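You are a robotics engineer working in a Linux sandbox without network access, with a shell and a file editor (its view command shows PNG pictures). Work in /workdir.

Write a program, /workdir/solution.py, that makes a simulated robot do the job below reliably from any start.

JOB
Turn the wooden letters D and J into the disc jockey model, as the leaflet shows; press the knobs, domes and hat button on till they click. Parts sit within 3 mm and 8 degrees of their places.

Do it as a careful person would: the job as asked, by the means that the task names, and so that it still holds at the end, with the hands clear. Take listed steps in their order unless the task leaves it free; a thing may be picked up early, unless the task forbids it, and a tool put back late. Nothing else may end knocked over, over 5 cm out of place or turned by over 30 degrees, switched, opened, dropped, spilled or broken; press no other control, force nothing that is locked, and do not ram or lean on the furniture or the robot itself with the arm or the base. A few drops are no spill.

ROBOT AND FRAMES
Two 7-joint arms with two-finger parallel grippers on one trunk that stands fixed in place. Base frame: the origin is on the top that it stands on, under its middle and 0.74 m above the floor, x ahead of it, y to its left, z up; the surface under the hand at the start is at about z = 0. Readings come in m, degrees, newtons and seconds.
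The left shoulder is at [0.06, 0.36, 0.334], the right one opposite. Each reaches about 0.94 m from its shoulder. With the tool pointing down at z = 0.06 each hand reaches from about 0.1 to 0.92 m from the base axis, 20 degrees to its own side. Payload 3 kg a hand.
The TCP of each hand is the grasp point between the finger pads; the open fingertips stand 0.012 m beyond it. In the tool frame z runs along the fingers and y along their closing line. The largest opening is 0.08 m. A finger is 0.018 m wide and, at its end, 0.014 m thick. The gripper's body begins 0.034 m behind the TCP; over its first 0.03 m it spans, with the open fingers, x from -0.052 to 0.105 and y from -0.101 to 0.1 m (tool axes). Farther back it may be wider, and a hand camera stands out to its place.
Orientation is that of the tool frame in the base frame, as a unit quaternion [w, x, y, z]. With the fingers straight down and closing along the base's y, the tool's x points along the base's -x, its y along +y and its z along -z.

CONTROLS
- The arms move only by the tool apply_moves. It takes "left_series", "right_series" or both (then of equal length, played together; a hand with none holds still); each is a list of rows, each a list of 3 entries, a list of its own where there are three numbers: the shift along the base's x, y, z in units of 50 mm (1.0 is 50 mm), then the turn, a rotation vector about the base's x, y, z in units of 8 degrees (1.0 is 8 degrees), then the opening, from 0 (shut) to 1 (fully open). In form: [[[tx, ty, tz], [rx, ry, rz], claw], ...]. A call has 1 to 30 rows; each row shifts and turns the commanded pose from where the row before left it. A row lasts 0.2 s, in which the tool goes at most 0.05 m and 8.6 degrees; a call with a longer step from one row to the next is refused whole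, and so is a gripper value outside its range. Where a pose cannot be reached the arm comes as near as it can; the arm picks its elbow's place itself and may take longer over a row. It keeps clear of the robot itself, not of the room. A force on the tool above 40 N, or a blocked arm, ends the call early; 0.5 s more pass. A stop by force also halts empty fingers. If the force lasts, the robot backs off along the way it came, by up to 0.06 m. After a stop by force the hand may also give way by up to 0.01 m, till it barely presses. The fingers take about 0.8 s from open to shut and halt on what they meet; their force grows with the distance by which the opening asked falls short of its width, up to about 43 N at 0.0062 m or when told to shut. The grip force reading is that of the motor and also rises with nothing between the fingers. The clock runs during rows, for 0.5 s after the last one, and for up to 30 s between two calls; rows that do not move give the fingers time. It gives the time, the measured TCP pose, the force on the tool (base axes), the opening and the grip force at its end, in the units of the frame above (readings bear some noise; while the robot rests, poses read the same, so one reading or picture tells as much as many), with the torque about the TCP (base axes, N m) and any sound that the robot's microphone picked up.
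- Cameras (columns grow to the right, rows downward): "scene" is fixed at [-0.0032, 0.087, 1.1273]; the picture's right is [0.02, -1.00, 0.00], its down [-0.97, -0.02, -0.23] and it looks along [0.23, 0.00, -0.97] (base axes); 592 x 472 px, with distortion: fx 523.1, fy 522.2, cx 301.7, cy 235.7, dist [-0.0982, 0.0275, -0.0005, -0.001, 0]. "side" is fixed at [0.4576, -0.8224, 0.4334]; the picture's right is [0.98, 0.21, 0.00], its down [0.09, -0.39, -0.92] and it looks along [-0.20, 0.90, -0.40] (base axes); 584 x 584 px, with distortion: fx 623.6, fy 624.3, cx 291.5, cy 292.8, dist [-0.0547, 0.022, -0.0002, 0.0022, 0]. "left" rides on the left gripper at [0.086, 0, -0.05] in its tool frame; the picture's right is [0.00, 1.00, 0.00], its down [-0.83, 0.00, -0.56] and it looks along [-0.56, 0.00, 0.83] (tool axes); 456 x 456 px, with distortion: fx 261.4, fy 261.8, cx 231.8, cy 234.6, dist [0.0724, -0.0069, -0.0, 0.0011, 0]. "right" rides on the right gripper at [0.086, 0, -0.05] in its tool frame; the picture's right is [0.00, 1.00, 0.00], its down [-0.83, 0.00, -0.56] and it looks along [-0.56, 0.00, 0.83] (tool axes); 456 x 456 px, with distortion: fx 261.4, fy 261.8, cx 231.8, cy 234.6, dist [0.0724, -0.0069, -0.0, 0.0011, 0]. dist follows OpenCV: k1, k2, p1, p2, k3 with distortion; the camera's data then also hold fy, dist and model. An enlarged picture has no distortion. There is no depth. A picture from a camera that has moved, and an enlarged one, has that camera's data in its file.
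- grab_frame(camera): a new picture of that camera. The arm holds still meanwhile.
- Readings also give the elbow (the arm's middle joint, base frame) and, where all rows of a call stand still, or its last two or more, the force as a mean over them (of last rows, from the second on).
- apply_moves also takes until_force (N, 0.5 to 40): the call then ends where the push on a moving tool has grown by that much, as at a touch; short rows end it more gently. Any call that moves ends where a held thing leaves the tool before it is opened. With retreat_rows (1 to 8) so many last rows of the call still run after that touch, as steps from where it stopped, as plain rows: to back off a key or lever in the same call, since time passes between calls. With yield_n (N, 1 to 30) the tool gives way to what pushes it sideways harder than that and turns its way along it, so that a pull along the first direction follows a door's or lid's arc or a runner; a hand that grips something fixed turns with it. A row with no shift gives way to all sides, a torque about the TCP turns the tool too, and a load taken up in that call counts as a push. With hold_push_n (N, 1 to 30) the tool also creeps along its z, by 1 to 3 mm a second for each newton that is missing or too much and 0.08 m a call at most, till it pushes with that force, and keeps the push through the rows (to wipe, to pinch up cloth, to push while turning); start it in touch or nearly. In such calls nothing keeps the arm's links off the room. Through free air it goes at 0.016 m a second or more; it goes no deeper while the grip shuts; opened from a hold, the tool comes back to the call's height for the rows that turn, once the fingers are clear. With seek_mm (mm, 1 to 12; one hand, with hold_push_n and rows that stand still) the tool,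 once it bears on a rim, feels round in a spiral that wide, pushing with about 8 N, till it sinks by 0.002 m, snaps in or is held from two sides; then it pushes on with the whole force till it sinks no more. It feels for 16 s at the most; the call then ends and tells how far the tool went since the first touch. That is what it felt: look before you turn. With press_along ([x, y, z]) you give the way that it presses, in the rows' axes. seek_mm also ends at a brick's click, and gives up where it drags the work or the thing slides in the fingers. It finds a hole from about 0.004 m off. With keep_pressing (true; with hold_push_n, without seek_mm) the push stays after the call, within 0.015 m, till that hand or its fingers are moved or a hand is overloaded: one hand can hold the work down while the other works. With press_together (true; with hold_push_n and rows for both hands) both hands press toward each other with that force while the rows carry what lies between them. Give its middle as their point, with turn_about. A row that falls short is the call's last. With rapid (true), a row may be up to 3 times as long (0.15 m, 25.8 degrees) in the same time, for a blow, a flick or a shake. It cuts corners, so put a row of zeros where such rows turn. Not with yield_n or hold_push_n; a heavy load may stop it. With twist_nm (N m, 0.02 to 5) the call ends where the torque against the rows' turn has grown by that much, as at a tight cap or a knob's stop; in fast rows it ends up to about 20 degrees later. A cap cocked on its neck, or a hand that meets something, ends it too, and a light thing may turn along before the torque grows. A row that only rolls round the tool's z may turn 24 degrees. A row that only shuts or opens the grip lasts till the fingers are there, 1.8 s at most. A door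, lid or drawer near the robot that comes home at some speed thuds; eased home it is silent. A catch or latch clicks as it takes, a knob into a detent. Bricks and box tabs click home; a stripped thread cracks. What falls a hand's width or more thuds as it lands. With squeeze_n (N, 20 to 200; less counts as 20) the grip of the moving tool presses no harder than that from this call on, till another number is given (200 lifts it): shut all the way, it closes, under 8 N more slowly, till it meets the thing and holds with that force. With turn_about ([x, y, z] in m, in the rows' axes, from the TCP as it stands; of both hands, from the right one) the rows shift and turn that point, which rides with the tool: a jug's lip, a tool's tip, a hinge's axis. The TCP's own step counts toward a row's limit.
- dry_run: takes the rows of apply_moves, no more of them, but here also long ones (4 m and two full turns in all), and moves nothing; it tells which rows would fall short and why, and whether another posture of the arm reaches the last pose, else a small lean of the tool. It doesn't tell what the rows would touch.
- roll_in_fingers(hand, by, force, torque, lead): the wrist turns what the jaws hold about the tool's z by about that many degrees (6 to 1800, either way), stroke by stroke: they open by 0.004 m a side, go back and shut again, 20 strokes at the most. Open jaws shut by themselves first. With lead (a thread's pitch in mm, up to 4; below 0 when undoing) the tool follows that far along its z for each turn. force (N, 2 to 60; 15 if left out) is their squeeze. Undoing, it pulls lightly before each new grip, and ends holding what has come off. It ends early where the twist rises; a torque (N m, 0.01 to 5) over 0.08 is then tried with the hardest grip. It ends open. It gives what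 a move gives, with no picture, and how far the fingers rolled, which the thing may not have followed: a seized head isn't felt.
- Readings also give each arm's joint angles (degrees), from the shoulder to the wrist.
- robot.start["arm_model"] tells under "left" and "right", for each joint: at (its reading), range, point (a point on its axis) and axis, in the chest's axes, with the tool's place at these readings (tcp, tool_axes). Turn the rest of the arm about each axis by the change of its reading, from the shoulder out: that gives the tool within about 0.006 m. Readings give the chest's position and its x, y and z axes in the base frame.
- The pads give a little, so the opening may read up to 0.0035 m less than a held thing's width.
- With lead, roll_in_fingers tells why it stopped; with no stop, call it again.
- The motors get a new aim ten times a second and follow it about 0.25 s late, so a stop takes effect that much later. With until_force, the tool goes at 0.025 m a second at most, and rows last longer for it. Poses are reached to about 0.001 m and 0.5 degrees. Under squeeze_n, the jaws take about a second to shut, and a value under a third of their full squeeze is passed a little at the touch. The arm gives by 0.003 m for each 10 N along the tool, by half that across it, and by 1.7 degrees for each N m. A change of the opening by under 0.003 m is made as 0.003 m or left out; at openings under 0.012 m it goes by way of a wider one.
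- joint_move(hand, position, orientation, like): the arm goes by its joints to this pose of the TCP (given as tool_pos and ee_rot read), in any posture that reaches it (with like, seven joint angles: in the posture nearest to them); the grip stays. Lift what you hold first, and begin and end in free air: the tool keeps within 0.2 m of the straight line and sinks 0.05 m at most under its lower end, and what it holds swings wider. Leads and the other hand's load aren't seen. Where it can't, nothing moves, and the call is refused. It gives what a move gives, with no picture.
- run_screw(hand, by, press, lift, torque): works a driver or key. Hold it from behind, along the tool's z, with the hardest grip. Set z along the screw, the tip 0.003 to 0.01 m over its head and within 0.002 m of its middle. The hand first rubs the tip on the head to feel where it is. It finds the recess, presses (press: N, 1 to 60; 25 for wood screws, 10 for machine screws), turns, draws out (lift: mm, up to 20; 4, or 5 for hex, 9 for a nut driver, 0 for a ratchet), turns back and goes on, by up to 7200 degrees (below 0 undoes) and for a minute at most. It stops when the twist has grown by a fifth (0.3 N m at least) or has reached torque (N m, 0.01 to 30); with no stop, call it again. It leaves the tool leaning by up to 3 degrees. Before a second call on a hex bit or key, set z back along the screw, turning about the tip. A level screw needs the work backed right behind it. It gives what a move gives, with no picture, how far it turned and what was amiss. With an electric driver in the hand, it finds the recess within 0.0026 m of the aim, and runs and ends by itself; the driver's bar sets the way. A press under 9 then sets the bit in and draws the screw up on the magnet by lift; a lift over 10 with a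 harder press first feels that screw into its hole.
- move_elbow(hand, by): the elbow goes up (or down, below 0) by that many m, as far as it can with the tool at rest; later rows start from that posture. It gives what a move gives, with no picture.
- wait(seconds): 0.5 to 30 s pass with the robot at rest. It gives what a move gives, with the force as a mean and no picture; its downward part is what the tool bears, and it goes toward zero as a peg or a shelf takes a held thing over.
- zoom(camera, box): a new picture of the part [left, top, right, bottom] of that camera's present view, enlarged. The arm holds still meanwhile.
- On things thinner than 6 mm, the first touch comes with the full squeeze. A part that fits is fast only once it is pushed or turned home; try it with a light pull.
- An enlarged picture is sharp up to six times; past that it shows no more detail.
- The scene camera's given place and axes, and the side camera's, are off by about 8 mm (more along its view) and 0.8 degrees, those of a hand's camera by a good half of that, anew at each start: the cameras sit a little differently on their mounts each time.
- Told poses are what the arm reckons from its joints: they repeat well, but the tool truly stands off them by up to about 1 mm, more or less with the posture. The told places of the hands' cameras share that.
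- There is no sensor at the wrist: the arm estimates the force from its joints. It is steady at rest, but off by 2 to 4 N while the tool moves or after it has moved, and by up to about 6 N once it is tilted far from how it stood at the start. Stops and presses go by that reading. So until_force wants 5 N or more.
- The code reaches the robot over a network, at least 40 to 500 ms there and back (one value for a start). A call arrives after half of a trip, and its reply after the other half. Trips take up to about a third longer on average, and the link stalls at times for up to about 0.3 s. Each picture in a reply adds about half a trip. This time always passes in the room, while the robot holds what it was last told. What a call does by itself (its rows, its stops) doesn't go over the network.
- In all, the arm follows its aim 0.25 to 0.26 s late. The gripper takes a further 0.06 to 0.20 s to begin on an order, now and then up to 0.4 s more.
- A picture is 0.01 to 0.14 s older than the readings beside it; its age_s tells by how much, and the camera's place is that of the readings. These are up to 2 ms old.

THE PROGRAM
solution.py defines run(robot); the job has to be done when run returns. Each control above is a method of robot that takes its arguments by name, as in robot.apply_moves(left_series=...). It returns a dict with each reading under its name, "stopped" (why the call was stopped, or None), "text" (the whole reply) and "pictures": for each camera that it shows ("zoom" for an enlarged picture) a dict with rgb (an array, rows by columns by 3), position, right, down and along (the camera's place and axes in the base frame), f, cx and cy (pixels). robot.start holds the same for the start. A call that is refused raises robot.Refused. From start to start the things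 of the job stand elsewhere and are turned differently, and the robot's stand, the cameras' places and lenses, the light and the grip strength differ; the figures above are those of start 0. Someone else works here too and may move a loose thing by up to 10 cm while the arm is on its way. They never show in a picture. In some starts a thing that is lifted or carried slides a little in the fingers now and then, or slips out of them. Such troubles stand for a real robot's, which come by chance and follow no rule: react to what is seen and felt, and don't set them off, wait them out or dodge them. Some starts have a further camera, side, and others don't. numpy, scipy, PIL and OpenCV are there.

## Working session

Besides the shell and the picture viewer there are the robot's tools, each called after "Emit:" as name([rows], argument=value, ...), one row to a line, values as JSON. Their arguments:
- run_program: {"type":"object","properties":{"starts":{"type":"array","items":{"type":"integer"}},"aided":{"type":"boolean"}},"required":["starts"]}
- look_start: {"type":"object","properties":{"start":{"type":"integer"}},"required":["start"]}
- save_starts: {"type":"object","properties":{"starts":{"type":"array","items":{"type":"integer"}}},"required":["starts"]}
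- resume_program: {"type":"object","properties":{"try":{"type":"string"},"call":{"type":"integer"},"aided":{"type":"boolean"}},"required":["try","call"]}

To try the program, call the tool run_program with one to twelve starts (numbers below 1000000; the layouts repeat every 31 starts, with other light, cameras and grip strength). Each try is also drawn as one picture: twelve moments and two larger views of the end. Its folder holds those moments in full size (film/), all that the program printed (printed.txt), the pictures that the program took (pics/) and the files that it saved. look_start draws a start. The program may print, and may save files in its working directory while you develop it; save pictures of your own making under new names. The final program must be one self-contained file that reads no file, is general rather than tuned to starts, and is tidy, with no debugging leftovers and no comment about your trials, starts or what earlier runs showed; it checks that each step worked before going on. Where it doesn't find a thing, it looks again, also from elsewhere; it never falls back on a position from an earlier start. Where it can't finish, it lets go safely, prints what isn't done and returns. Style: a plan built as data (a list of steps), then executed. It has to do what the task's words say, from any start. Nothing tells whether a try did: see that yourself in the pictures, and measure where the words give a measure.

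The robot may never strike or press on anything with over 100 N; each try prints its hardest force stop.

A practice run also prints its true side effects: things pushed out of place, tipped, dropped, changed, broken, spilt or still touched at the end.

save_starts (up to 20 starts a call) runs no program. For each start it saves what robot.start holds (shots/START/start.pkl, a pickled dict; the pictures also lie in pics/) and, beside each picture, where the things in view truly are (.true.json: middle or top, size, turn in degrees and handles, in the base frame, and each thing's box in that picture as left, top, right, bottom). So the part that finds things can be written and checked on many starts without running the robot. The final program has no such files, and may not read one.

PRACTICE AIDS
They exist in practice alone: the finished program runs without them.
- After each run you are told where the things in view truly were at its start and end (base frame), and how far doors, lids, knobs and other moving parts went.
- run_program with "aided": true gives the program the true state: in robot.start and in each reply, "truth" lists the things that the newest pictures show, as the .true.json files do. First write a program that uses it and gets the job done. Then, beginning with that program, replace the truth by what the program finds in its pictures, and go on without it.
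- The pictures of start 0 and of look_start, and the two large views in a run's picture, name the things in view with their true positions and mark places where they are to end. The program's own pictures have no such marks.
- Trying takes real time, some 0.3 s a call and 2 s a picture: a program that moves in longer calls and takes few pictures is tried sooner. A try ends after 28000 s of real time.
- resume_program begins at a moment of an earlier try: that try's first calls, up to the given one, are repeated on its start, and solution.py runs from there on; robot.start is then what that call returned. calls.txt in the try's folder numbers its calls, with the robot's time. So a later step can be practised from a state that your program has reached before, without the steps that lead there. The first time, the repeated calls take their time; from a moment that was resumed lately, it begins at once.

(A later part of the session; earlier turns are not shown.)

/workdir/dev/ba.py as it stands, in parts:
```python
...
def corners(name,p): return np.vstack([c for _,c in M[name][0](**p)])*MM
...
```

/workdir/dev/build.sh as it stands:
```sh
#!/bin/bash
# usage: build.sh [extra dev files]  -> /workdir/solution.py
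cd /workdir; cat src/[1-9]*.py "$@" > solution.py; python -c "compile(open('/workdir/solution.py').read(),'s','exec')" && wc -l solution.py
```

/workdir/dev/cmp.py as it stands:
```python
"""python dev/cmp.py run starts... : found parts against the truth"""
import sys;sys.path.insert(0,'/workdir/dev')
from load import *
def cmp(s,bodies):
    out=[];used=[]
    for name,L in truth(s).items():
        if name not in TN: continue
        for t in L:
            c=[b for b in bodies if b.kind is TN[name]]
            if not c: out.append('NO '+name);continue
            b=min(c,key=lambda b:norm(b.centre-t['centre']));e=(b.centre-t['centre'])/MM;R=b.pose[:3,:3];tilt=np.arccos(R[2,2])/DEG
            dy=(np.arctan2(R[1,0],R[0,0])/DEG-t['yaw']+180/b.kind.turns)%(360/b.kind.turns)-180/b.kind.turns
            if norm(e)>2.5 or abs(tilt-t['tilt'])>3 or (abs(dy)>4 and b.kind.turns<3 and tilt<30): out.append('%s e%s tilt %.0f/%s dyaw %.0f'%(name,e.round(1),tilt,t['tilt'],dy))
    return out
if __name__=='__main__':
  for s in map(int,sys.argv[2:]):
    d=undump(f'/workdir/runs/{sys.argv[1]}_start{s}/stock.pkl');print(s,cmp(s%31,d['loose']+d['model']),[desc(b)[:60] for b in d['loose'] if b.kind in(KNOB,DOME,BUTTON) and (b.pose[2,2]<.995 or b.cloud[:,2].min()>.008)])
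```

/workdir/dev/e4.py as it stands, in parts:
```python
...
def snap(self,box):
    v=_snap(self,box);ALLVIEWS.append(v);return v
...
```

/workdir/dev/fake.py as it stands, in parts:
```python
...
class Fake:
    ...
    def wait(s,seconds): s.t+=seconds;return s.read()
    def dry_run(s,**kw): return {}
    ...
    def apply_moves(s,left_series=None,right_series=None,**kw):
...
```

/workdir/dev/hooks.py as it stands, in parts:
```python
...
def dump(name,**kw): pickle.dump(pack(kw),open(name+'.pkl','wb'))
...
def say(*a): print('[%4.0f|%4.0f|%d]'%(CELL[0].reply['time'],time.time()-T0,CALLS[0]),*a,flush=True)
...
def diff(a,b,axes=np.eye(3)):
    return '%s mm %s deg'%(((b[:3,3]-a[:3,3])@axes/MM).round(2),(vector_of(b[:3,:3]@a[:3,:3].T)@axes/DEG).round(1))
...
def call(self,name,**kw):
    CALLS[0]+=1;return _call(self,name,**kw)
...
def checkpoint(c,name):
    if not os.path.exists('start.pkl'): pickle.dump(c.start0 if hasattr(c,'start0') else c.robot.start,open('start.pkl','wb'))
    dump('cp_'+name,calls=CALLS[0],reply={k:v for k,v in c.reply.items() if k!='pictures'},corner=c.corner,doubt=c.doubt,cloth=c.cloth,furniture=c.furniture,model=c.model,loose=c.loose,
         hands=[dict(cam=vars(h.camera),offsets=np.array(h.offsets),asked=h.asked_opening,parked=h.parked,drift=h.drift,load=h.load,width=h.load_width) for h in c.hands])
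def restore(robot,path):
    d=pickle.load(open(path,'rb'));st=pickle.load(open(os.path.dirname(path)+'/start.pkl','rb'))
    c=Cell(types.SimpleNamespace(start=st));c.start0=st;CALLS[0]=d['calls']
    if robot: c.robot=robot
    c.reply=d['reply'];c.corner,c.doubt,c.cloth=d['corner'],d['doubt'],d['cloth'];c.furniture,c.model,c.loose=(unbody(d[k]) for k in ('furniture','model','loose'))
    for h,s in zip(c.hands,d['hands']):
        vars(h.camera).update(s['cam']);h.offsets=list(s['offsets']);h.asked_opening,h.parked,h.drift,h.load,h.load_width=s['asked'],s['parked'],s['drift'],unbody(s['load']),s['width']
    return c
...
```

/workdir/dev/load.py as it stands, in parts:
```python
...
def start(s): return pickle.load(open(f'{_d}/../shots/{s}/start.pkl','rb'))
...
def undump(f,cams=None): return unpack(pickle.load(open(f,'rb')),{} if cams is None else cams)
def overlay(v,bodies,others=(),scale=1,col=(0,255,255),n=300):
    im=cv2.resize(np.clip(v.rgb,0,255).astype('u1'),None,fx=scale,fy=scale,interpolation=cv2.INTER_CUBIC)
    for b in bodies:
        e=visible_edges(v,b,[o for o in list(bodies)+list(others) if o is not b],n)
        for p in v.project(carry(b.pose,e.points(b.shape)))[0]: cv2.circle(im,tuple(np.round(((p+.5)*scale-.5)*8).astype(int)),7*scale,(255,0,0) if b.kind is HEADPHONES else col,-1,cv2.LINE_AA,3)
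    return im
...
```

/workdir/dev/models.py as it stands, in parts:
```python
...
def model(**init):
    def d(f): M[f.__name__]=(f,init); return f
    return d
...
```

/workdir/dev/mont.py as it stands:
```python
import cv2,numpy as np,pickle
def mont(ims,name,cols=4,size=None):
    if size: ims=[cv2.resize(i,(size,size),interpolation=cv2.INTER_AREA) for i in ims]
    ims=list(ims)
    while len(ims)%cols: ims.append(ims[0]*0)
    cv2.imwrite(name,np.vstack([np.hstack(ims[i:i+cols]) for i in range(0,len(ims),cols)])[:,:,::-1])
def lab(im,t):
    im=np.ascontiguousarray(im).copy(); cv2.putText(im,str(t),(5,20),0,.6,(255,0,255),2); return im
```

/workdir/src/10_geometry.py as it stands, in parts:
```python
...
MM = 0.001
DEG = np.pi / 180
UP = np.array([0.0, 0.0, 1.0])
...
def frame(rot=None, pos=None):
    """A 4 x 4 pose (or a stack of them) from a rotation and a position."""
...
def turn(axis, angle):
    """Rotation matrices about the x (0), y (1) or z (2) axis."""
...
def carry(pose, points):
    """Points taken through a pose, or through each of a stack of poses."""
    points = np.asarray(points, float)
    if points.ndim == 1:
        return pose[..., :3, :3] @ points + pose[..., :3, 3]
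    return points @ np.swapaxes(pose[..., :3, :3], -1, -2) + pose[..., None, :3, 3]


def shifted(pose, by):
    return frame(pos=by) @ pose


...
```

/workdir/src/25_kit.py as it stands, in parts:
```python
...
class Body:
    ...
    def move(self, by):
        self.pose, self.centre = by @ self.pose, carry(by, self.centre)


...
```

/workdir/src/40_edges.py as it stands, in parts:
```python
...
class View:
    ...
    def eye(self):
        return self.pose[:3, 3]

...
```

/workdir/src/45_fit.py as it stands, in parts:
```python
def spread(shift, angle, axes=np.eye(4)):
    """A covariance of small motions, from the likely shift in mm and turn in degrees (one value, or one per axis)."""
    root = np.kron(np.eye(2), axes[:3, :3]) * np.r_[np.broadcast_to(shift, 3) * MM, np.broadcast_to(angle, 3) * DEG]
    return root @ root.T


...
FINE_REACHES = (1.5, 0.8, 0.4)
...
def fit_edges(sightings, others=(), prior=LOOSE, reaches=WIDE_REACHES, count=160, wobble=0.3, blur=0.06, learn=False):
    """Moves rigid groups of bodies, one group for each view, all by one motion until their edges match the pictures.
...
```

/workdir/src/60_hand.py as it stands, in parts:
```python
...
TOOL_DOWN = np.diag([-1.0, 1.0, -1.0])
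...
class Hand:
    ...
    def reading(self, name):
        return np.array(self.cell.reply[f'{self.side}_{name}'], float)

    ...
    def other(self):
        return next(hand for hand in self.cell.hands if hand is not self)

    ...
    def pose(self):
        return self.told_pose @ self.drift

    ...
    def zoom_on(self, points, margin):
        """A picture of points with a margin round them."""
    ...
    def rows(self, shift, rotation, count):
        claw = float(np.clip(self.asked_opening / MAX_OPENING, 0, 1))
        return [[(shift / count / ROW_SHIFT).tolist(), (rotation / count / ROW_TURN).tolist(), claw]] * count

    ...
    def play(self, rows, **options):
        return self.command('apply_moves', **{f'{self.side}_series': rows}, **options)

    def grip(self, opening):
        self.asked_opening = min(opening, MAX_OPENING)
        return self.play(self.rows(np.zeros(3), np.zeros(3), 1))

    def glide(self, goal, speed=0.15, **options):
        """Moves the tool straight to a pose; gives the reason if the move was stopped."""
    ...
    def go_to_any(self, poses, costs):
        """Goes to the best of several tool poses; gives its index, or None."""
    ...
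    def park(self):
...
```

Emit:
run_program(starts=[0,1,2,5,6,9,10,11])

```text
start 0: the program ran to its end; ended at 153 s after 92 calls; force stops 0; side effects: none; picture: runs/012_start0/film.png
truly, at the start (base frame, m): model stage middle [0.222, 0.081, 0.015], turned -26.0 degrees; toy speaker middle [0.39, 0.457, 0.041], turned 105.0 degrees; desk leg middle [0.283, 0.243, 0.037], turned 120.0 degrees; toy speaker middle [0.442, 0.349, 0.039], turned -103.0 degrees; desk leg middle [0.321, 0.306, 0.037], turned 165.0 degrees; toy record middle [0.164, 0.524, 0.005], turned -62.0 degrees; desk top middle [0.255, 0.402, 0.015], turned -90.0 degrees; mixer block middle [0.524, 0.418, 0.011], turned 15.0 degrees; trouser block middle [0.413, -0.03, 0.028], turned 65.0 degrees; shirt block middle [0.208, -0.218, 0.03], turned 88.0 degrees; reaching arm middle [0.205, -0.285, 0.012], turned -90.0 degrees; raised arm middle [0.485, -0.145, 0.008], turned -124.0 degrees; j-shaped head middle [0.233, -0.34, 0.031], turned 13.0 degrees; d-shaped hat middle [0.338, -0.216, 0.031], turned 145.0 degrees; toy headphones middle [0.427, -0.324, 0.013], turned -97.0 degrees; mixer knob middle [0.218, 0.301, 0.014], turned -38.0 degrees
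truly, at the end (base frame, m): model stage middle [0.222, 0.081, 0.015], turned -26.0 degrees; toy speaker middle [0.39, 0.457, 0.041], turned 105.0 degrees; desk leg middle [0.283, 0.243, 0.037], turned 120.0 degrees; toy speaker middle [0.442, 0.349, 0.039], turned -103.0 degrees; desk leg middle [0.321, 0.306, 0.037], turned 165.0 degrees; toy record middle [0.164, 0.524, 0.005], turned -62.0 degrees; desk top middle [0.255, 0.402, 0.015], turned -90.0 degrees; mixer block middle [0.524, 0.418, 0.011], turned 15.0 degrees; trouser block middle [0.413, -0.03, 0.028], turned 65.0 degrees; shirt block middle [0.208, -0.218, 0.03], turned 88.0 degrees; reaching arm middle [0.205, -0.285, 0.012], turned -90.0 degrees; raised arm middle [0.485, -0.145, 0.008], turned -124.0 degrees; j-shaped head middle [0.233, -0.34, 0.031], turned 13.0 degrees; d-shaped hat middle [0.338, -0.216, 0.031], turned 145.0 degrees; toy headphones middle [0.427, -0.324, 0.013], turned -97.0 degrees; mixer knob middle [0.218, 0.301, 0.014], turned -38.0 degrees
[ 153| 181|92] True missing [] looks 12

start 1: the program ran to its end; ended at 144 s after 94 calls; force stops 0; side effects: none; picture: runs/012_start1/film.png
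truly, at the start (base frame, m): model stage middle [0.34, -0.17, 0.015], turned -90.0 degrees; toy speaker middle [0.488, 0.112, 0.039], turned 118.0 degrees; desk leg middle [0.257, 0.285, 0.031], turned 14.0 degrees; toy record middle [0.333, 0.276, 0.005], turned 0.0 degrees; toy speaker middle [0.316, -0.002, 0.041], turned 119.0 degrees; desk leg middle [0.393, 0.169, 0.037], turned 163.0 degrees; toy record middle [0.427, 0.268, 0.005], turned -68.0 degrees; desk top middle [0.305, 0.152, 0.015], turned -90.0 degrees; mixer block middle [0.076, 0.191, 0.011], turned 32.0 degrees; trouser block middle [0.472, -0.272, 0.028], turned -58.0 degrees; shirt block middle [0.246, -0.41, 0.03], turned 175.0 degrees; reaching arm middle [0.258, -0.524, 0.012], turned -92.0 degrees; raised arm middle [0.219, -0.045, 0.008], turned -174.0 degrees; j-shaped head middle [0.186, -0.245, 0.031], turned -67.0 degrees; d-shaped hat middle [0.392, -0.449, 0.031], turned 138.0 degrees; toy headphones middle [0.367, -0.615, 0.028], turned 4.0 degrees
truly, at the end (base frame, m): model stage middle [0.34, -0.17, 0.015], turned -90.0 degrees; toy speaker middle [0.488, 0.112, 0.039], turned 118.0 degrees; desk leg middle [0.257, 0.285, 0.031], turned 14.0 degrees; toy record middle [0.333, 0.276, 0.005], turned 0.0 degrees; toy speaker middle [0.316, -0.002, 0.041], turned 119.0 degrees; desk leg middle [0.393, 0.169, 0.037], turned 163.0 degrees; toy record middle [0.427, 0.268, 0.005], turned -68.0 degrees; desk top middle [0.305, 0.152, 0.015], turned -90.0 degrees; mixer block middle [0.076, 0.191, 0.011], turned 32.0 degrees; trouser block middle [0.472, -0.272, 0.028], turned -58.0 degrees; shirt block middle [0.246, -0.41, 0.03], turned 175.0 degrees; reaching arm middle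 [0.258, -0.524, 0.012], turned -92.0 degrees; raised arm middle [0.219, -0.045, 0.008], turned -174.0 degrees; j-shaped head middle [0.186, -0.245, 0.031], turned -67.0 degrees; d-shaped hat middle [0.392, -0.449, 0.031], turned 138.0 degrees; toy headphones middle [0.367, -0.615, 0.028], turned 4.0 degrees
[ 144| 203|94] True missing [] looks 14

start 2: the program ran to its end; ended at 172 s after 104 calls; force stops 0; side effects: none; picture: runs/012_start2/film.png
truly, at the start (base frame, m): model stage middle [0.29, 0.08, 0.015], turned -90.0 degrees; toy speaker middle [0.422, 0.182, 0.035], turned -67.0 degrees; toy record middle [0.142, 0.153, 0.005], turned -36.0 degrees; toy speaker middle [0.501, 0.359, 0.035], turned -93.0 degrees; desk leg middle [0.315, 0.297, 0.037], turned 77.0 degrees; toy record middle [0.205, 0.568, 0.005], turned -49.0 degrees; desk top middle [0.255, 0.402, 0.015], turned -90.0 degrees; mixer block middle [0.365, 0.552, 0.011], turned -93.0 degrees; trouser block middle [0.147, -0.035, 0.028], turned -95.0 degrees; shirt block middle [0.19, -0.205, 0.03], turned -90.0 degrees; reaching arm middle [0.206, -0.285, 0.012], turned -90.0 degrees; raised arm middle [0.118, -0.096, 0.008], turned -75.0 degrees; j-shaped head middle [0.25, -0.13, 0.037], turned 45.0 degrees; d-shaped hat middle [0.298, -0.194, 0.031], turned -108.0 degrees; toy headphones middle [0.325, -0.048, 0.023], turned -179.0 degrees; mixer knob middle [0.396, 0.287, 0.014], turned 30.0 degrees
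truly, at the end (base frame, m): model stage middle [0.29, 0.08, 0.015], turned -90.0 degrees; toy speaker middle [0.422, 0.182, 0.035], turned -67.0 degrees; toy record middle [0.142, 0.153, 0.005], turned -36.0 degrees; toy speaker middle [0.501, 0.359, 0.035], turned -93.0 degrees; desk leg middle [0.315, 0.297, 0.037], turned 77.0 degrees; toy record middle [0.205, 0.568, 0.005], turned -49.0 degrees; desk top middle [0.255, 0.402, 0.015], turned -90.0 degrees; mixer block middle [0.365, 0.552, 0.011], turned -93.0 degrees; trouser block middle [0.147, -0.035, 0.028], turned -95.0 degrees; shirt block middle [0.19, -0.205, 0.03], turned -90.0 degrees; reaching arm middle [0.206, -0.285, 0.012], turned -90.0 degrees; raised arm middle [0.118, -0.096, 0.008], turned -75.0 degrees; j-shaped head middle [0.25, -0.13, 0.037], turned 45.0 degrees; d-shaped hat middle [0.298, -0.194, 0.031], turned -108.0 degrees; toy headphones middle [0.325, -0.048, 0.023], turned -179.0 degrees; mixer knob middle [0.396, 0.287, 0.014], turned 30.0 degrees
[ 172| 219|104] True missing [] looks 16

start 5: the program ran to its end; ended at 137 s after 93 calls; force stops 0; side effects: none; picture: runs/012_start5/film.png
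truly, at the start (base frame, m): model stage middle [0.291, 0.12, 0.015], turned -88.0 degrees; toy speaker middle [0.32, 0.591, 0.035], turned 88.0 degrees; desk leg middle [0.389, 0.332, 0.037], turned 8.0 degrees; toy record middle [0.206, 0.589, 0.005], turned -127.0 degrees; toy speaker middle [0.201, 0.288, 0.04], turned -3.0 degrees; desk leg middle [0.407, 0.441, 0.037], turned 99.0 degrees; toy record middle [0.551, 0.494, 0.005], turned -127.0 degrees; desk top middle [0.278, 0.415, 0.015], turned -1.0 degrees; mixer block middle [0.105, 0.57, 0.011], turned 152.0 degrees; trouser block middle [0.114, -0.003, 0.028], turned -37.0 degrees; shirt block middle [0.242, -0.156, 0.03], turned -92.0 degrees; reaching arm middle [0.254, -0.236, 0.012], turned -92.0 degrees; raised arm middle [0.502, -0.255, 0.008], turned -92.0 degrees; j-shaped head middle [0.363, -0.263, 0.037], turned -3.0 degrees; d-shaped hat middle [0.371, -0.193, 0.031], turned -142.0 degrees; toy headphones middle [0.524, -0.191, 0.011], turned 63.0 degrees
truly, at the end (base frame, m): model stage middle [0.291, 0.12, 0.015], turned -88.0 degrees; toy speaker middle [0.32, 0.591, 0.035], turned 88.0 degrees; desk leg middle [0.389, 0.332, 0.037], turned 8.0 degrees; toy record middle [0.206, 0.589, 0.005], turned -127.0 degrees; toy speaker middle [0.201, 0.288, 0.04], turned -3.0 degrees; desk leg middle [0.407, 0.441, 0.037], turned 99.0 degrees; toy record middle [0.551, 0.494, 0.005], turned -127.0 degrees; desk top middle [0.278, 0.415, 0.015], turned -1.0 degrees; mixer block middle [0.105, 0.57, 0.011], turned 152.0 degrees; trouser block middle [0.114, -0.003, 0.028], turned -37.0 degrees; shirt block middle [0.242, -0.156, 0.03], turned -92.0 degrees; reaching arm middle [0.254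, -0.236, 0.012], turned -92.0 degrees; raised arm middle [0.502, -0.255, 0.008], turned -92.0 degrees; j-shaped head middle [0.363, -0.263, 0.037], turned -3.0 degrees; d-shaped hat middle [0.371, -0.193, 0.031], turned -142.0 degrees; toy headphones middle [0.524, -0.191, 0.011], turned 63.0 degrees
[ 137| 180|93] True missing [] looks 12

start 6: the program ran to its end; ended at 181 s after 96 calls; force stops 0; side effects: none; picture: runs/012_start6/film.png
truly, at the start (base frame, m): model stage middle [0.364, 0.032, 0.015], turned 73.0 degrees; toy speaker middle [0.499, 0.299, 0.038], turned -78.0 degrees; desk leg middle [0.173, 0.209, 0.031], turned -106.0 degrees; toy record middle [0.299, 0.517, 0.005], turned -21.0 degrees; toy speaker middle [0.451, 0.214, 0.041], turned -72.0 degrees; desk leg middle [0.36, 0.375, 0.037], turned 17.0 degrees; toy record middle [0.551, 0.413, 0.005], turned -20.0 degrees; desk top middle [0.305, 0.352, 0.015], turned -90.0 degrees; mixer block middle [0.23, 0.318, 0.017], turned 173.0 degrees; trouser block middle [0.209, -0.047, 0.028], turned -111.0 degrees; shirt block middle [0.24, -0.255, 0.03], turned -90.0 degrees; reaching arm middle [0.255, -0.335, 0.012], turned -90.0 degrees; raised arm middle [0.529, -0.255, 0.008], turned -158.0 degrees; j-shaped head middle [0.469, -0.173, 0.037], turned -23.0 degrees; d-shaped hat middle [0.365, -0.217, 0.031], turned 8.0 degrees; toy headphones middle [0.4, -0.402, 0.02], turned 19.0 degrees
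truly, at the end (base frame, m): model stage middle [0.364, 0.032, 0.015], turned 73.0 degrees; toy speaker middle [0.499, 0.299, 0.038], turned -78.0 degrees; desk leg middle [0.173, 0.209, 0.031], turned -106.0 degrees; toy record middle [0.299, 0.517, 0.005], turned -21.0 degrees; toy speaker middle [0.451, 0.214, 0.041], turned -72.0 degrees; desk leg middle [0.36, 0.375, 0.037], turned 17.0 degrees; toy record middle [0.551, 0.413, 0.005], turned -20.0 degrees; desk top middle [0.305, 0.352, 0.015], turned -90.0 degrees; mixer block middle [0.23, 0.318, 0.017], turned 173.0 degrees; trouser block middle [0.209, -0.047, 0.028], turned -111.0 degrees; shirt block middle [0.24, -0.255, 0.03], turned -90.0 degrees; reaching arm middle [0.255, -0.335, 0.012], turned -90.0 degrees; raised arm middle [0.529, -0.255, 0.008], turned -158.0 degrees; j-shaped head middle [0.469, -0.173, 0.037], turned -23.0 degrees; d-shaped hat middle [0.365, -0.217, 0.031], turned 8.0 degrees; toy headphones middle [0.4, -0.402, 0.02], turned 19.0 degrees
[ 180| 212|96] True missing [] looks 14

start 9: the program ran to its end; ended at 191 s after 100 calls; force stops 0; side effects: none; picture: runs/012_start9/film.png
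truly, at the start (base frame, m): model stage middle [0.34, -0.17, 0.015], turned -90.0 degrees; toy speaker middle [0.458, 0.111, 0.041], turned 46.0 degrees; desk leg middle [0.28, 0.03, 0.037], turned -13.0 degrees; toy record middle [0.215, -0.005, 0.011], turned -32.0 degrees; toy speaker middle [0.44, 0.324, 0.035], turned 68.0 degrees; desk leg middle [0.33, 0.043, 0.037], turned -61.0 degrees; toy record middle [0.235, 0.127, 0.011], turned -90.0 degrees; desk top middle [0.305, 0.152, 0.015], turned -90.0 degrees; mixer block middle [0.209, 0.276, 0.011], turned 95.0 degrees; trouser block middle [0.22, -0.173, 0.028], turned -78.0 degrees; shirt block middle [0.236, -0.408, 0.03], turned 134.0 degrees; reaching arm middle [0.259, -0.556, 0.012], turned 12.0 degrees; raised arm middle [0.181, -0.06, 0.008], turned -131.0 degrees; j-shaped head middle [0.564, -0.497, 0.031], turned -129.0 degrees; d-shaped hat middle [0.373, -0.471, 0.031], turned 75.0 degrees; toy headphones middle [0.432, -0.521, 0.04], turned 176.0 degrees
truly, at the end (base frame, m): model stage middle [0.34, -0.17, 0.015], turned -90.0 degrees; toy speaker middle [0.458, 0.111, 0.041], turned 46.0 degrees; desk leg middle [0.28, 0.03, 0.037], turned -13.0 degrees; toy record middle [0.215, -0.005, 0.011], turned -32.0 degrees; toy speaker middle [0.44, 0.324, 0.035], turned 68.0 degrees; desk leg middle [0.33, 0.043, 0.037], turned -61.0 degrees; toy record middle [0.235, 0.127, 0.011], turned -90.0 degrees; desk top middle [0.305, 0.152, 0.015], turned -90.0 degrees; mixer block middle [0.209, 0.276, 0.011], turned 95.0 degrees; trouser block middle [0.22, -0.173, 0.028], turned -78.0 degrees; shirt block middle [0.236, -0.408, 0.03], turned 134.0 degrees; reaching arm middle [0.259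, -0.556, 0.012], turned 12.0 degrees; raised arm middle [0.181, -0.06, 0.008], turned -131.0 degrees; j-shaped head middle [0.564, -0.497, 0.031], turned -129.0 degrees; d-shaped hat middle [0.373, -0.471, 0.031], turned 75.0 degrees; toy headphones middle [0.432, -0.521, 0.04], turned 176.0 degrees
[ 191| 206|100] True missing [] looks 16

start 10: the program ran to its end; ended at 148 s after 94 calls; force stops 0; side effects: none; picture: runs/012_start10/film.png
truly, at the start (base frame, m): model stage middle [0.341, 0.004, 0.015], turned 180.0 degrees; toy speaker middle [0.49, 0.378, 0.039], turned -156.0 degrees; desk leg middle [0.338, 0.495, 0.031], turned -90.0 degrees; toy record middle [0.235, 0.349, 0.011], turned 138.0 degrees; toy speaker middle [0.44, 0.225, 0.041], turned -90.0 degrees; desk leg middle [0.361, 0.372, 0.037], turned -27.0 degrees; toy record middle [0.431, 0.289, 0.011], turned 25.0 degrees; desk top middle [0.305, 0.352, 0.015], turned -90.0 degrees; mixer block middle [0.225, 0.487, 0.011], turned -170.0 degrees; trouser block middle [0.256, 0.134, 0.028], turned -8.0 degrees; shirt block middle [0.248, -0.24, 0.03], turned -94.0 degrees; reaching arm middle [0.27, -0.351, 0.012], turned 114.0 degrees; raised arm middle [0.3, -0.094, 0.018], turned 155.0 degrees; j-shaped head middle [0.138, -0.113, 0.031], turned 58.0 degrees; d-shaped hat middle [0.339, -0.263, 0.031], turned 174.0 degrees; toy headphones middle [0.419, -0.188, 0.017], turned -32.0 degrees
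truly, at the end (base frame, m): model stage middle [0.341, 0.004, 0.015], turned 180.0 degrees; toy speaker middle [0.49, 0.378, 0.039], turned -156.0 degrees; desk leg middle [0.338, 0.495, 0.031], turned -90.0 degrees; toy record middle [0.235, 0.349, 0.011], turned 138.0 degrees; toy speaker middle [0.44, 0.225, 0.041], turned -90.0 degrees; desk leg middle [0.361, 0.372, 0.037], turned -27.0 degrees; toy record middle [0.431, 0.289, 0.011], turned 25.0 degrees; desk top middle [0.305, 0.352, 0.015], turned -90.0 degrees; mixer block middle [0.225, 0.487, 0.011], turned -170.0 degrees; trouser block middle [0.256, 0.134, 0.028], turned -8.0 degrees; shirt block middle [0.248, -0.24, 0.03], turned -94.0 degrees; reaching arm middle [0.27, -0.351, 0.012], turned 114.0 degrees; raised arm middle [0.3, -0.094, 0.018], turned 155.0 degrees; j-shaped head middle [0.138, -0.113, 0.031], turned 58.0 degrees; d-shaped hat middle [0.339, -0.263, 0.031], turned 174.0 degrees; toy headphones middle [0.419, -0.188, 0.017], turned -32.0 degrees
[ 148| 181|94] True missing [] looks 12

start 11: the program ran to its end; ended at 190 s after 111 calls; force stops 0; side effects: none; picture: runs/012_start11/film.png
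truly, at the start (base frame, m): model stage middle [0.324, -0.064, 0.015], turned -92.0 degrees; toy speaker middle [0.461, 0.161, 0.041], turned 0.0 degrees; desk leg middle [0.39, 0.407, 0.031], turned -62.0 degrees; toy record middle [0.352, 0.133, 0.011], turned -103.0 degrees; toy speaker middle [0.142, 0.09, 0.035], turned 111.0 degrees; desk leg middle [0.369, 0.242, 0.037], turned -89.0 degrees; toy record middle [0.235, 0.397, 0.005], turned -105.0 degrees; desk top middle [0.302, 0.253, 0.015], turned -89.0 degrees; mixer block middle [0.181, -0.144, 0.011], turned 151.0 degrees; trouser block middle [0.376, -0.237, 0.034], turned 132.0 degrees; shirt block middle [0.252, -0.368, 0.03], turned -84.0 degrees; reaching arm middle [0.276, -0.446, 0.012], turned -84.0 degrees; raised arm middle [0.409, -0.185, 0.008], turned 19.0 degrees; j-shaped head middle [0.602, -0.342, 0.031], turned 96.0 degrees; d-shaped hat middle [0.303, -0.307, 0.031], turned 153.0 degrees; toy headphones middle [0.37, -0.51, 0.027], turned 1.0 degrees
truly, at the end (base frame, m): model stage middle [0.324, -0.064, 0.015], turned -92.0 degrees; toy speaker middle [0.461, 0.161, 0.041], turned 0.0 degrees; desk leg middle [0.39, 0.407, 0.031], turned -62.0 degrees; toy record middle [0.352, 0.133, 0.011], turned -103.0 degrees; toy speaker middle [0.142, 0.09, 0.035], turned 111.0 degrees; desk leg middle [0.369, 0.242, 0.037], turned -89.0 degrees; toy record middle [0.235, 0.397, 0.005], turned -105.0 degrees; desk top middle [0.302, 0.253, 0.015], turned -89.0 degrees; mixer block middle [0.181, -0.144, 0.011], turned 151.0 degrees; trouser block middle [0.376, -0.237, 0.034], turned 132.0 degrees; shirt block middle [0.252, -0.368, 0.03], turned -84.0 degrees; reaching arm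 middle [0.276, -0.446, 0.012], turned -84.0 degrees; raised arm middle [0.409, -0.185, 0.008], turned 19.0 degrees; j-shaped head middle [0.602, -0.342, 0.031], turned 96.0 degrees; d-shaped hat middle [0.303, -0.307, 0.031], turned 153.0 degrees; toy headphones middle [0.37, -0.51, 0.027], turned 1.0 degrees
[ 190| 236|111] True missing [] looks 20
```

```bash
cd /workdir && python dev/cmp.py 012 0 1 2 5 6 9 10 11; cat > dev/e5.py <<'EOF'
def run(robot):
    c=restore(robot,'/workdir/runs/012_start10/cp_stock.pkl')
    stage=c.model[0];h=c.hands[0];h.other.park()
    spot=carry(stage.pose,[0,-0.02,0.018])
    poses=frame(turn(2,np.arange(12)*30*DEG)@TOOL_DOWN,spot+0.16*UP)
    i=h.go_to_any(poses,np.zeros(12));R=poses[i][:3,:3];say('at',diff(poses[i],h.told_pose))
    h.grip(0.0);say('shut',h.opening,h.reading('grip_force'))
    views=[]
    for z in (0.16,0.1,0.06,0.03):
        g=frame(R,spot+z*UP);h.glide(g);say('glide',z,diff(g,h.pose),'drift',diff(np.eye(4),h.drift))
        views.append(h.snap([0,0,456,456]))
        f=fit_edges([(v,[stage]) for v in views],(),spread(3,1),FINE_REACHES,400);say('fit',f.share,diff(stage.pose,f.motion@stage.pose))
    stage.move(f.motion);spot=carry(stage.pose,[0,-0.02,0.018]);say('stage top',spot)
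    for k in range(3):
        p=h.told_pose;h.play(h.rows(np.zeros(3),np.zeros(3),1));say('still',diff(p,h.told_pose))
    for d in (0.3,0.3,0.3,-0.5,1):
        p=h.told_pose;h.glide(shifted(h.pose,d*MM*X));say('tiny',d,diff(p,h.told_pose))
    p=h.told_pose;r=c.call('wait',seconds=2);say('wait',diff(p,h.told_pose));print(r['text'])
    for opening,tilt in ((0,0),(0.02,0),(0.02,30),(0.02,-30),(0.02,45)):
        h.grip(opening);Rt=R@turn(1,tilt*DEG);g=frame(Rt,spot+0.03*UP);h.glide(g);h.glide(shifted(g,-0.012*UP),0.03)
        h.snap([0,0,456,456]);f0=h.reading('contact_force')
        st=h.glide(frame(Rt,spot+0.004*UP),0.004,until_force=6)
        say('touch',opening,tilt,st,'height',(h.pose[2,3]-spot[2])/MM,f0,h.reading('contact_force'))
        if tilt==0 and opening==0: print(c.reply['text'])
        for k in range(3):
            h.glide(shifted(h.pose,-1*MM*UP),0.004);r=c.call('wait',seconds=0.5);say('   push height',(h.pose[2,3]-spot[2])/MM,h.reading('contact_force'))
        v=h.zoom_on(carry(h.pose,[[0,0,0.008]]),0.025);dump('touch_%d_%d'%(opening*1000,tilt),v=v)
        h.glide(g,0.05);say('back',diff(g,h.pose),h.reading('contact_force'))
EOF
dev/build.sh dev/hooks.py dev/e5.py
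```

```text
0 ['mixer knob e[ 0.1  0.7 -0.9] tilt 3/0 dyaw -5'] ['BUTTON(264,-66,7.5) yaw -144 up[1.00 0.01 0.01] low -0.0']
1 ['toy record e[ 1.2  1.6 -1.6] tilt 2/0 dyaw 5', 'j-shaped head e[-2.4  2.8 -5.3] tilt 1/0 dyaw -1'] []
2 [] []
5 ['toy record e[-0.1  0.5 -1.1] tilt 3/0 dyaw 2', 'toy record e[-0.3  0.1 -1.7] tilt 179/0 dyaw 3', 'd-shaped hat e[ 0.9 -1.4 -1.8] tilt 0/0 dyaw 0'] []
6 [] []
9 ['j-shaped head e[ 1.4 -1.6 -1.5] tilt 0/0 dyaw -1'] []
10 [] []
11 [] []
2180 solution.py
```

Emit:
resume_program(try="012_start10", call=94)

```text
start 10: the program ran to its end; ended at 247 s after 84 calls; force stops 1, the hardest at 40 N; side effects: none; picture: runs/013_start10/film.png
truly, at the start (base frame, m): model stage middle [0.341, 0.004, 0.015], turned 180.0 degrees; toy speaker middle [0.49, 0.378, 0.039], turned -156.0 degrees; desk leg middle [0.338, 0.495, 0.031], turned -90.0 degrees; toy record middle [0.235, 0.349, 0.011], turned 138.0 degrees; toy speaker middle [0.44, 0.225, 0.041], turned -90.0 degrees; desk leg middle [0.361, 0.372, 0.037], turned -27.0 degrees; toy record middle [0.431, 0.289, 0.011], turned 25.0 degrees; desk top middle [0.305, 0.352, 0.015], turned -90.0 degrees; mixer block middle [0.225, 0.487, 0.011], turned -170.0 degrees; trouser block middle [0.256, 0.134, 0.028], turned -8.0 degrees; shirt block middle [0.248, -0.24, 0.03], turned -94.0 degrees; reaching arm middle [0.27, -0.351, 0.012], turned 114.0 degrees; raised arm middle [0.3, -0.094, 0.018], turned 155.0 degrees; j-shaped head middle [0.138, -0.113, 0.031], turned 58.0 degrees; d-shaped hat middle [0.339, -0.263, 0.031], turned 174.0 degrees; toy headphones middle [0.419, -0.188, 0.017], turned -32.0 degrees
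truly, at the end (base frame, m): model stage middle [0.341, 0.004, 0.015], turned 180.0 degrees; toy speaker middle [0.49, 0.378, 0.039], turned -156.0 degrees; desk leg middle [0.338, 0.495, 0.031], turned -90.0 degrees; toy record middle [0.235, 0.349, 0.011], turned 138.0 degrees; toy speaker middle [0.44, 0.225, 0.041], turned -90.0 degrees; desk leg middle [0.361, 0.372, 0.037], turned -27.0 degrees; toy record middle [0.431, 0.289, 0.011], turned 25.0 degrees; desk top middle [0.305, 0.352, 0.015], turned -90.0 degrees; mixer block middle [0.225, 0.487, 0.011], turned -170.0 degrees; trouser block middle [0.255, 0.135, 0.028], turned -8.0 degrees; shirt block middle [0.248, -0.24, 0.03], turned -94.0 degrees; reaching arm middle [0.27, -0.351, 0.012], turned 114.0 degrees; raised arm middle [0.304, -0.092, 0.019], turned 142.0 degrees; j-shaped head middle [0.138, -0.113, 0.031], turned 58.0 degrees; d-shaped hat middle [0.339, -0.263, 0.031], turned 174.0 degrees; toy headphones middle [0.419, -0.188, 0.017], turned -32.0 degrees
ed; the commanded pose now lies on the row's line, as far along as the tool got
[ 180| 117|120]    push height 13.208221887166035 [-2.4  2.5  4.1]
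[ 182| 121|122]    push height 13.208221887166035 [-2.6  3.2  7.4]
[ 184| 124|124]    push height 13.208221887166035 [-3.3  4.1 10. ]
[ 186| 126|126] back [ 0.39  0.75 -3.8 ] mm [ 0.  -0.  -0.1] deg [-0.8  0.6  0. ]
[ 192| 131|131] touch 0.02 0 stopped in row 12 (left hand): the force on the tool changed by as much as was asked; the commanded pose now lies on the row's line, as far along as the tool got height 12.6218588019788 [-1.4  1.1  1.9] [-1.5  1.4  1.2]
[ 194| 134|133]    push height 12.522227435085911 [-2.2  2.8  3.7]
[ 197| 138|135]    push height 12.522227435085911 [-3.   3.6  7.6]
[ 199| 142|137]    push height 12.522227435085911 [-3.7  4.5 10.4]
[ 201| 144|139] back [ 0.06  0.14 -3.51] mm [ 0.1  0.1 -0.1] deg [-1.5  1.4 -0.2]
[ 207| 150|144] touch 0.02 30 stopped in row 7 (left hand): the force on the tool changed by as much as was asked; the commanded pose now lies on the row's line, as far along as the tool got height 15.986228976827197 [-1.3 -0.4  1.3] [-1.2 -0.7  1.9]
[ 209| 153|146]    push height 15.985987095023951 [-1.6  0.1  4.4]
[ 212| 156|148]    push height 15.885987095023955 [-2.3  0.6  8. ]
[ 214| 159|150]    push height 15.785657482783582 [-1.5 -0.6  8.8]
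[ 215| 161|152] back [-1.44  1.23 -3.3 ] mm [ 0.3 -0.1  0.1] deg [-0.9  0.   0.6]
[ 223| 168|157] touch 0.02 -30 stopped in row 4 (left hand): the force on the tool changed by as much as was asked; the commanded pose now lies on the row's line, as far along as the tool got height 21.338979628963788 [ 1.5  0.4 18.2] [-1.5  0.7  0.3]
[ 226| 170|159]    push height 20.838807937475845 [-0.4  0.3  2.3]
[ 228| 173|161]    push height 20.239456290023018 [-0.5  0.3  3.9]
[ 230| 175|163]    push height 19.339624740554807 [-0.1 -0.2  6. ]
[ 232| 177|165] back [ 0.56  0.04 -0.68] mm [-0.1 -0.4 -0.2] deg [-0.7  1.2  0.1]
[ 239| 183|170] touch 0.02 45 stopped in row 6 (left hand): the force on the tool changed by as much as was asked; the commanded pose now lies on the row's line, as far along as the tool got height 15.666656178208674 [-0.7  0.2  3.3] [-0.6  0.3  4.7]
[ 241| 186|172]    push height 15.56717694334445 [-1.   1.2  6.4]
[ 243| 188|174]    push height 15.568508537047252 [-1.5  2.2 10.2]
[ 246| 191|176]    push height 15.469619334389238 [-1.6  3.  13.6]
[ 247| 193|178] back [ -0.13  -0.61 -14.18] mm [ 0.2 -0.1 -0.1] deg [-1.  -0.2  2.6]
```

```bash
cd /workdir && head -60 runs/013_start10/printed.txt
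```

```text
[ 154|  96|95] at [ 0.03 -0.1  -0.9 ] mm [ 0.   0.  -0.1] deg
[ 156|  97|96] shut 0.0 20.3
[ 156|  98|97] glide 0.16 [-0.11 -0.05  0.53] mm [ 0.  -0.1 -0.1] deg drift [-0.73 -0.23  0.27] mm [-0.1  0.  -0. ] deg
[ 156|  98|98] fit 0.8731608371555959 [-0.72 -0.09 -0.31] mm [-0.1 -0.1 -0. ] deg
[ 158|  99|99] glide 0.1 [-0.44 -0.06  0.15] mm [-0.3 -0.2  0.2] deg drift [ 0.18 -0.22  0.15] mm [-0.1  0.1  0. ] deg
[ 158| 100|100] fit 0.8219440133779773 [-0.66 -0.23 -0.19] mm [ 0.  0. -0.] deg
[ 160| 100|101] glide 0.06 [ 0.71  0.3  -0.72] mm [ 0.   0.1 -0. ] deg drift [ 0.56 -0.17  0.03] mm [ 0.   0.  -0.1] deg
[ 160| 101|102] fit 0.7951998381712516 [-0.67 -0.4  -0.03] mm [ 0.1  0.  -0. ] deg
[ 161| 102|103] glide 0.03 [ 0.19 -0.01  0.91] mm [ 0.1  0.  -0.1] deg drift [ 0.3  -0.34 -0.  ] mm [-0.1  0.   0. ] deg
[ 161| 102|104] fit 0.7904812320208632 [-0.69 -0.48  0.14] mm [ 0. -0. -0.] deg
[ 161| 102|104] stage top [0.341 0.024 0.017]
[ 162| 103|105] still [0. 0. 0.] mm [-0.1 -0.1 -0. ] deg
[ 163| 104|106] still [0. 0. 0.] mm [0. 0. 0.] deg
[ 164| 104|107] still [0. 0. 0.] mm [0. 0. 0.] deg
[ 165| 105|108] tiny 0.3 [0. 0. 0.] mm [0. 0. 0.] deg
[ 166| 105|109] tiny 0.3 [0. 0. 0.] mm [0. 0. 0.] deg
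[ 167| 106|110] tiny 0.3 [ 0.9  0.4 -0.2] mm [0. 0. 0.] deg
[ 168| 106|111] tiny -0.5 [-0.9 -0.1 -0.1] mm [0. 0. 0.] deg
[ 168| 107|112] tiny 1 [0.9 0.2 0.1] mm [0. 0. 0.] deg
[ 171| 108|113] wait [0. 0. 0.] mm [0. 0. 0.] deg
time: 171.1
left_tool_pos: [0.3429, 0.0251, 0.0479]
left_ee_rot: [0.0, 0.501, 0.866, 0.0]
left_contact_force: [-1.7, -0.2, 1.4]
left_mean force: [-1.75, -0.17, 1.26]
left_torque: [0.1, -0.09, 0.11]
left_gripper_width: 0.0
left_grip_force: 19.7
left_joint angles: [28.0, 19.7, 17.5, 146.9, -22.3, 15.4, 6.0]
left_elbow: [0.208, 0.2531, 0.6052]
right_tool_pos: [0.146, -0.6795, 0.534]
right_ee_rot: [0.039, 0.607, 0.793, -0.03]
right_contact_force: [-1.2, -1.4, -0.6]
right_mean force: [-1.21, -1.49, -0.61]
right_torque: [0.07, 0.13, 0.1]
right_gripper_width: 0.0799
right_grip_force: 0.0
right_joint angles: [-72.3, -42.8, -1.6, 128.8, -1.2, 88.4, 1.3]
right_elbow: [0.011, -0.2139, 0.622]
chest position: [-0.0, 0.0, 0.3342]
chest axes: [[1.0, 0.0, 0.0], [0.0, 1.0, 0.0], [0.0, 0.0, 1.0]]
[ 177| 113|118] touch 0 0 stopped in row 10 (left hand): the force on the tool changed by as much as was asked; the commanded pose now lies on the row's line, as far along as the tool got height 13.308804022550705 [-1.1  1.3  2.2] [-1.5  1.5  1.3]
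time: 177.1
left_tool_pos: [0.3406, 0.0238, 0.0305]
left_ee_rot: [-0.001, 0.501, 0.866, 0.0]
left_contact_force: [-1.5, 1.5, 1.3]
left_torque: [-0.04, -0.08, 0.12]
left_gripper_width: 0.0
left_grip_force: 19.6
left_joint angles: [30.8, 22.8, 14.5, 145.9, -25.0, 13.2, 8.5]
left_elbow: [0.218, 0.242, 0.594]
right_tool_pos: [0.146, -0.6795, 0.5339]
right_ee_rot: [0.039, 0.607, 0.793, -0.03]
right_contact_force: [-1.3, -1.6, -0.7]
right_torque: [0.08, 0.14, 0.1]
right_gripper_width: 0.0799
right_grip_force: 0.2
right_joint angles: [-72.3, -42.8, -1.6, 128.8, -1.2, 88.4, 1.3]
right_elbow: [0.011, -0.2139, 0.622]
left joints allow a turn about the tool's z of: [250.0, -180.0]
```

```bash
cd /workdir && tail -22 runs/013_start10/calls.txt; cat > tmp/t1.py <<'EOF'
import sys;sys.path.insert(0,'dev')
from load import *
ims=[]
for n in ('0_0','20_0','20_30','20_45'):
    v=undump(f'runs/013_start10/touch_{n}.pkl')['v'];print(v.size,v.told[:3,3],v.camera.correction[:3,3]/MM);ims.append(overlay(v,v.riders[:2]))
mont(ims,'tmp/a.png',4,456)
EOF
python tmp/t1.py
```

```text
157 223.3 s apply_moves
158 224.4 s apply_moves
159 225.6 s wait
160 226.7 s apply_moves
161 227.9 s wait
162 229.1 s apply_moves
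163 230.2 s wait
164 230.4 s zoom
165 231.6 s apply_moves
166 232.5 s apply_moves
167 235.6 s apply_moves
168 236.7 s apply_moves
169 236.9 s zoom
170 238.9 s apply_moves
171 239.9 s apply_moves
172 241.1 s wait
173 242.2 s apply_moves
174 243.4 s wait
175 244.6 s apply_moves
176 245.7 s wait
177 245.9 s zoom
178 247.1 s apply_moves
[456 456] [0.297 0.099 0.081] [-0.396 -2.5    5.761]
[456 456] [0.298 0.099 0.081] [-0.396 -2.5    5.761]
[456 456] [0.317 0.067 0.12 ] [-0.396 -2.5    5.761]
[456 456] [0.328 0.045 0.13 ] [-0.396 -2.5    5.761]
```

View /workdir/tmp/a.png

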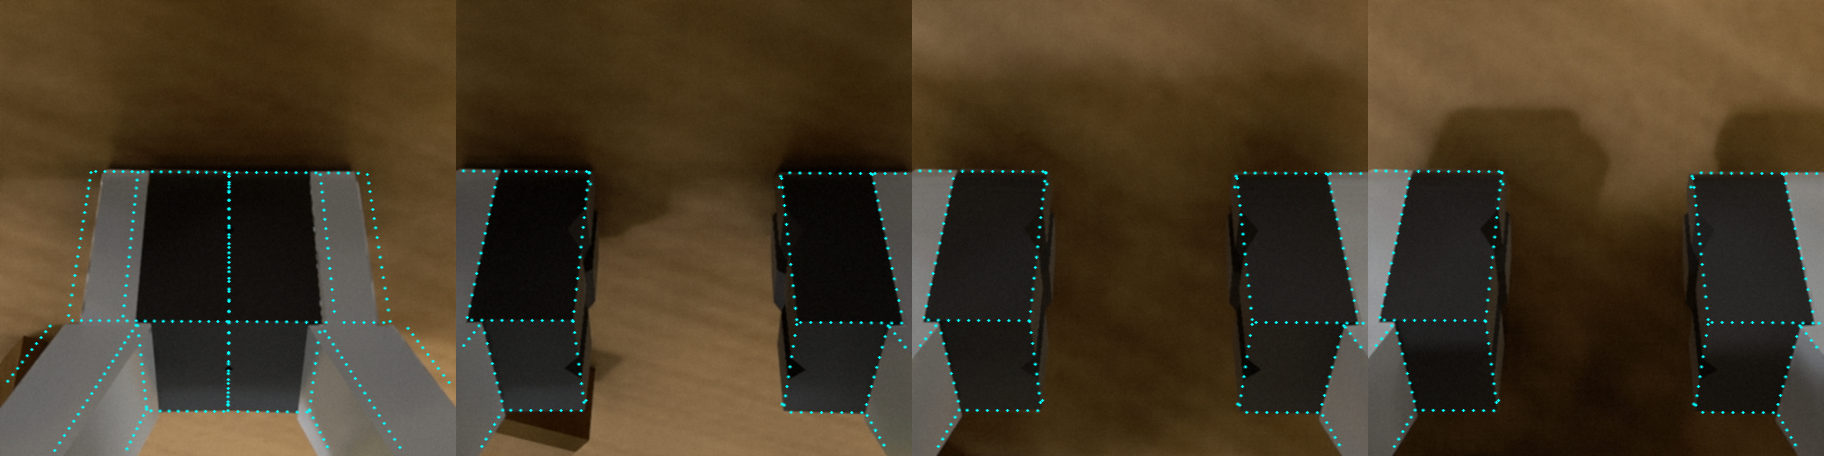

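```bash
cd /workdir
cat > dev/e6.py <<'EOF'
def run(robot):
    print(robot.start['text'][:300])
    r=robot.wait(seconds=0.5);print(r['left_tool_pos'],r['left_contact_force'])
    r=robot.apply_moves(left_series=[[[0,0,0.145],[0,0,0],0.25]]*2);print(r['text'][:700])
    for k in range(3):
        r=robot.wait(seconds=0.5);print(r['left_tool_pos'],r['left_contact_force'])
    print({k:type(v) for k,v in r.items()})
EOF
dev/build.sh dev/hooks.py dev/e6.py
```

```text
2159 solution.py
```

Emit:
resume_program(try="013_start10", call=177)

```text
start 10: the program ran to its end; ended at 252 s after 5 calls; force stops 1, the hardest at 40 N; side effects: none; picture: runs/014_start10/film.png
truly, at the start (base frame, m): model stage middle [0.341, 0.004, 0.015], turned 180.0 degrees; toy speaker middle [0.49, 0.378, 0.039], turned -156.0 degrees; desk leg middle [0.338, 0.495, 0.031], turned -90.0 degrees; toy record middle [0.235, 0.349, 0.011], turned 138.0 degrees; toy speaker middle [0.44, 0.225, 0.041], turned -90.0 degrees; desk leg middle [0.361, 0.372, 0.037], turned -27.0 degrees; toy record middle [0.431, 0.289, 0.011], turned 25.0 degrees; desk top middle [0.305, 0.352, 0.015], turned -90.0 degrees; mixer block middle [0.225, 0.487, 0.011], turned -170.0 degrees; trouser block middle [0.256, 0.134, 0.028], turned -8.0 degrees; shirt block middle [0.248, -0.24, 0.03], turned -94.0 degrees; reaching arm middle [0.27, -0.351, 0.012], turned 114.0 degrees; raised arm middle [0.3, -0.094, 0.018], turned 155.0 degrees; j-shaped head middle [0.138, -0.113, 0.031], turned 58.0 degrees; d-shaped hat middle [0.339, -0.263, 0.031], turned 174.0 degrees; toy headphones middle [0.419, -0.188, 0.017], turned -32.0 degrees
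truly, at the end (base frame, m): model stage middle [0.341, 0.004, 0.015], turned 180.0 degrees; toy speaker middle [0.49, 0.378, 0.039], turned -156.0 degrees; desk leg middle [0.338, 0.495, 0.031], turned -90.0 degrees; toy record middle [0.235, 0.349, 0.011], turned 138.0 degrees; toy speaker middle [0.44, 0.225, 0.041], turned -90.0 degrees; desk leg middle [0.361, 0.372, 0.037], turned -27.0 degrees; toy record middle [0.431, 0.289, 0.011], turned 25.0 degrees; desk top middle [0.305, 0.352, 0.015], turned -90.0 degrees; mixer block middle [0.225, 0.487, 0.011], turned -170.0 degrees; trouser block middle [0.255, 0.135, 0.028], turned -8.0 degrees; shirt block middle [0.248, -0.24, 0.03], turned -94.0 degrees; reaching arm middle [0.27, -0.351, 0.012], turned 114.0 degrees; raised arm middle [0.304, -0.092, 0.019], turned 142.0 degrees; j-shaped head middle [0.138, -0.113, 0.031], turned 58.0 degrees; d-shaped hat middle [0.339, -0.263, 0.031], turned 174.0 degrees; toy headphones middle [0.419, -0.188, 0.017], turned -32.0 degrees
3.21 times; it has an f, cx and cy of its own
[0.3408, 0.0237, 0.0329] [-1.8, 3.2, 13.6]
time: 248.2
left_tool_pos: [0.3409, 0.0239, 0.0333]
left_ee_rot: [-0.331, 0.462, 0.8, 0.192]
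left_contact_force: [-0.9, 0.3, 1.8]
left_torque: [-0.3, -0.19, 0.08]
left_gripper_width: 0.02
left_grip_force: 0.0
left_joint angles: [1.9, 58.8, 54.4, 109.5, -43.3, 90.3, 24.1]
left_elbow: [0.3531, 0.283, 0.457]
right_tool_pos: [0.146, -0.6795, 0.534]
right_ee_rot: [0.039, 0.607, 0.793, -0.03]
right_contact_force: [-0.3, 1.1, 1.1]
right_torque: [-0.16, 0.16, 0.09]
right_gripper_width: 0.0799
right_grip_force: 0.0
right_joint angles: [-72.3, -42.8, -1.6, 128.8, -1.2, 88.4, 1.4]
right_elbow: [0.0111, -0.214, 0.6221]
left joints allow a turn about the tool's z of: [240.0, -150.0]
chest position: [-0.0
[0.3409, 0.0238, 0.0333] [-0.7, 0.7, 2.2]
[0.3409, 0.0238, 0.0333] [-0.9, 0.8, 2.4]
[0.3409, 0.0238, 0.0333] [-0.7, 0.8, 2.2]
{'stopped': <class 'NoneType'>, 'text': <class 'str'>, 'time': <class 'float'>, 'left_tool_pos': <class 'list'>, 'left_ee_rot': <class 'list'>, 'left_contact_force': <class 'list'>, 'left_mean force': <class 'list'>, 'left_torque': <class 'list'>, 'left_gripper_width': <class 'float'>, 'left_grip_force': <class 'float'>, 'left_joint angles': <class 'list'>, 'left_elbow': <class 'list'>, 'right_tool_pos': <class 'list'>, 'right_ee_rot': <class 'list'>, 'right_contact_force': <class 'list'>, 'right_mean force': <class 'list'>, 'right_torque': <class 'list'>, 'right_gripper_width': <class 'float'>, 'right_grip_force': <class 'float'>, 'right_joint angles': <class 'list'>, 'right_elbow': <class 'list'>, 'chest position': <class 'list'>, 'chest axes': <class 'list'>, 'stops so far': <class 'str'>, 'pictures': <class 'dict'>}
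```

```bash
cd /workdir && cat > dev/e6.py <<'EOF'
def run(robot):
    def show(r): print(r['stopped'],r['time'],r['left_tool_pos'],r['left_contact_force'],r['left_joint angles'],r['text'][:r['text'].index('time')],r['text'][r['text'].index('chest axes')+60:])
    print(robot.dry_run(left_series=[[[0,0,0.145],[0,0,0],0.25]]*2)['text'][:600])
    for k in range(4): show(robot.apply_moves(left_series=[[[0,0,0.0725],[0,0,0],0.25]]*2))
EOF
dev/build.sh dev/hooks.py dev/e6.py
```

```text
2156 solution.py
```

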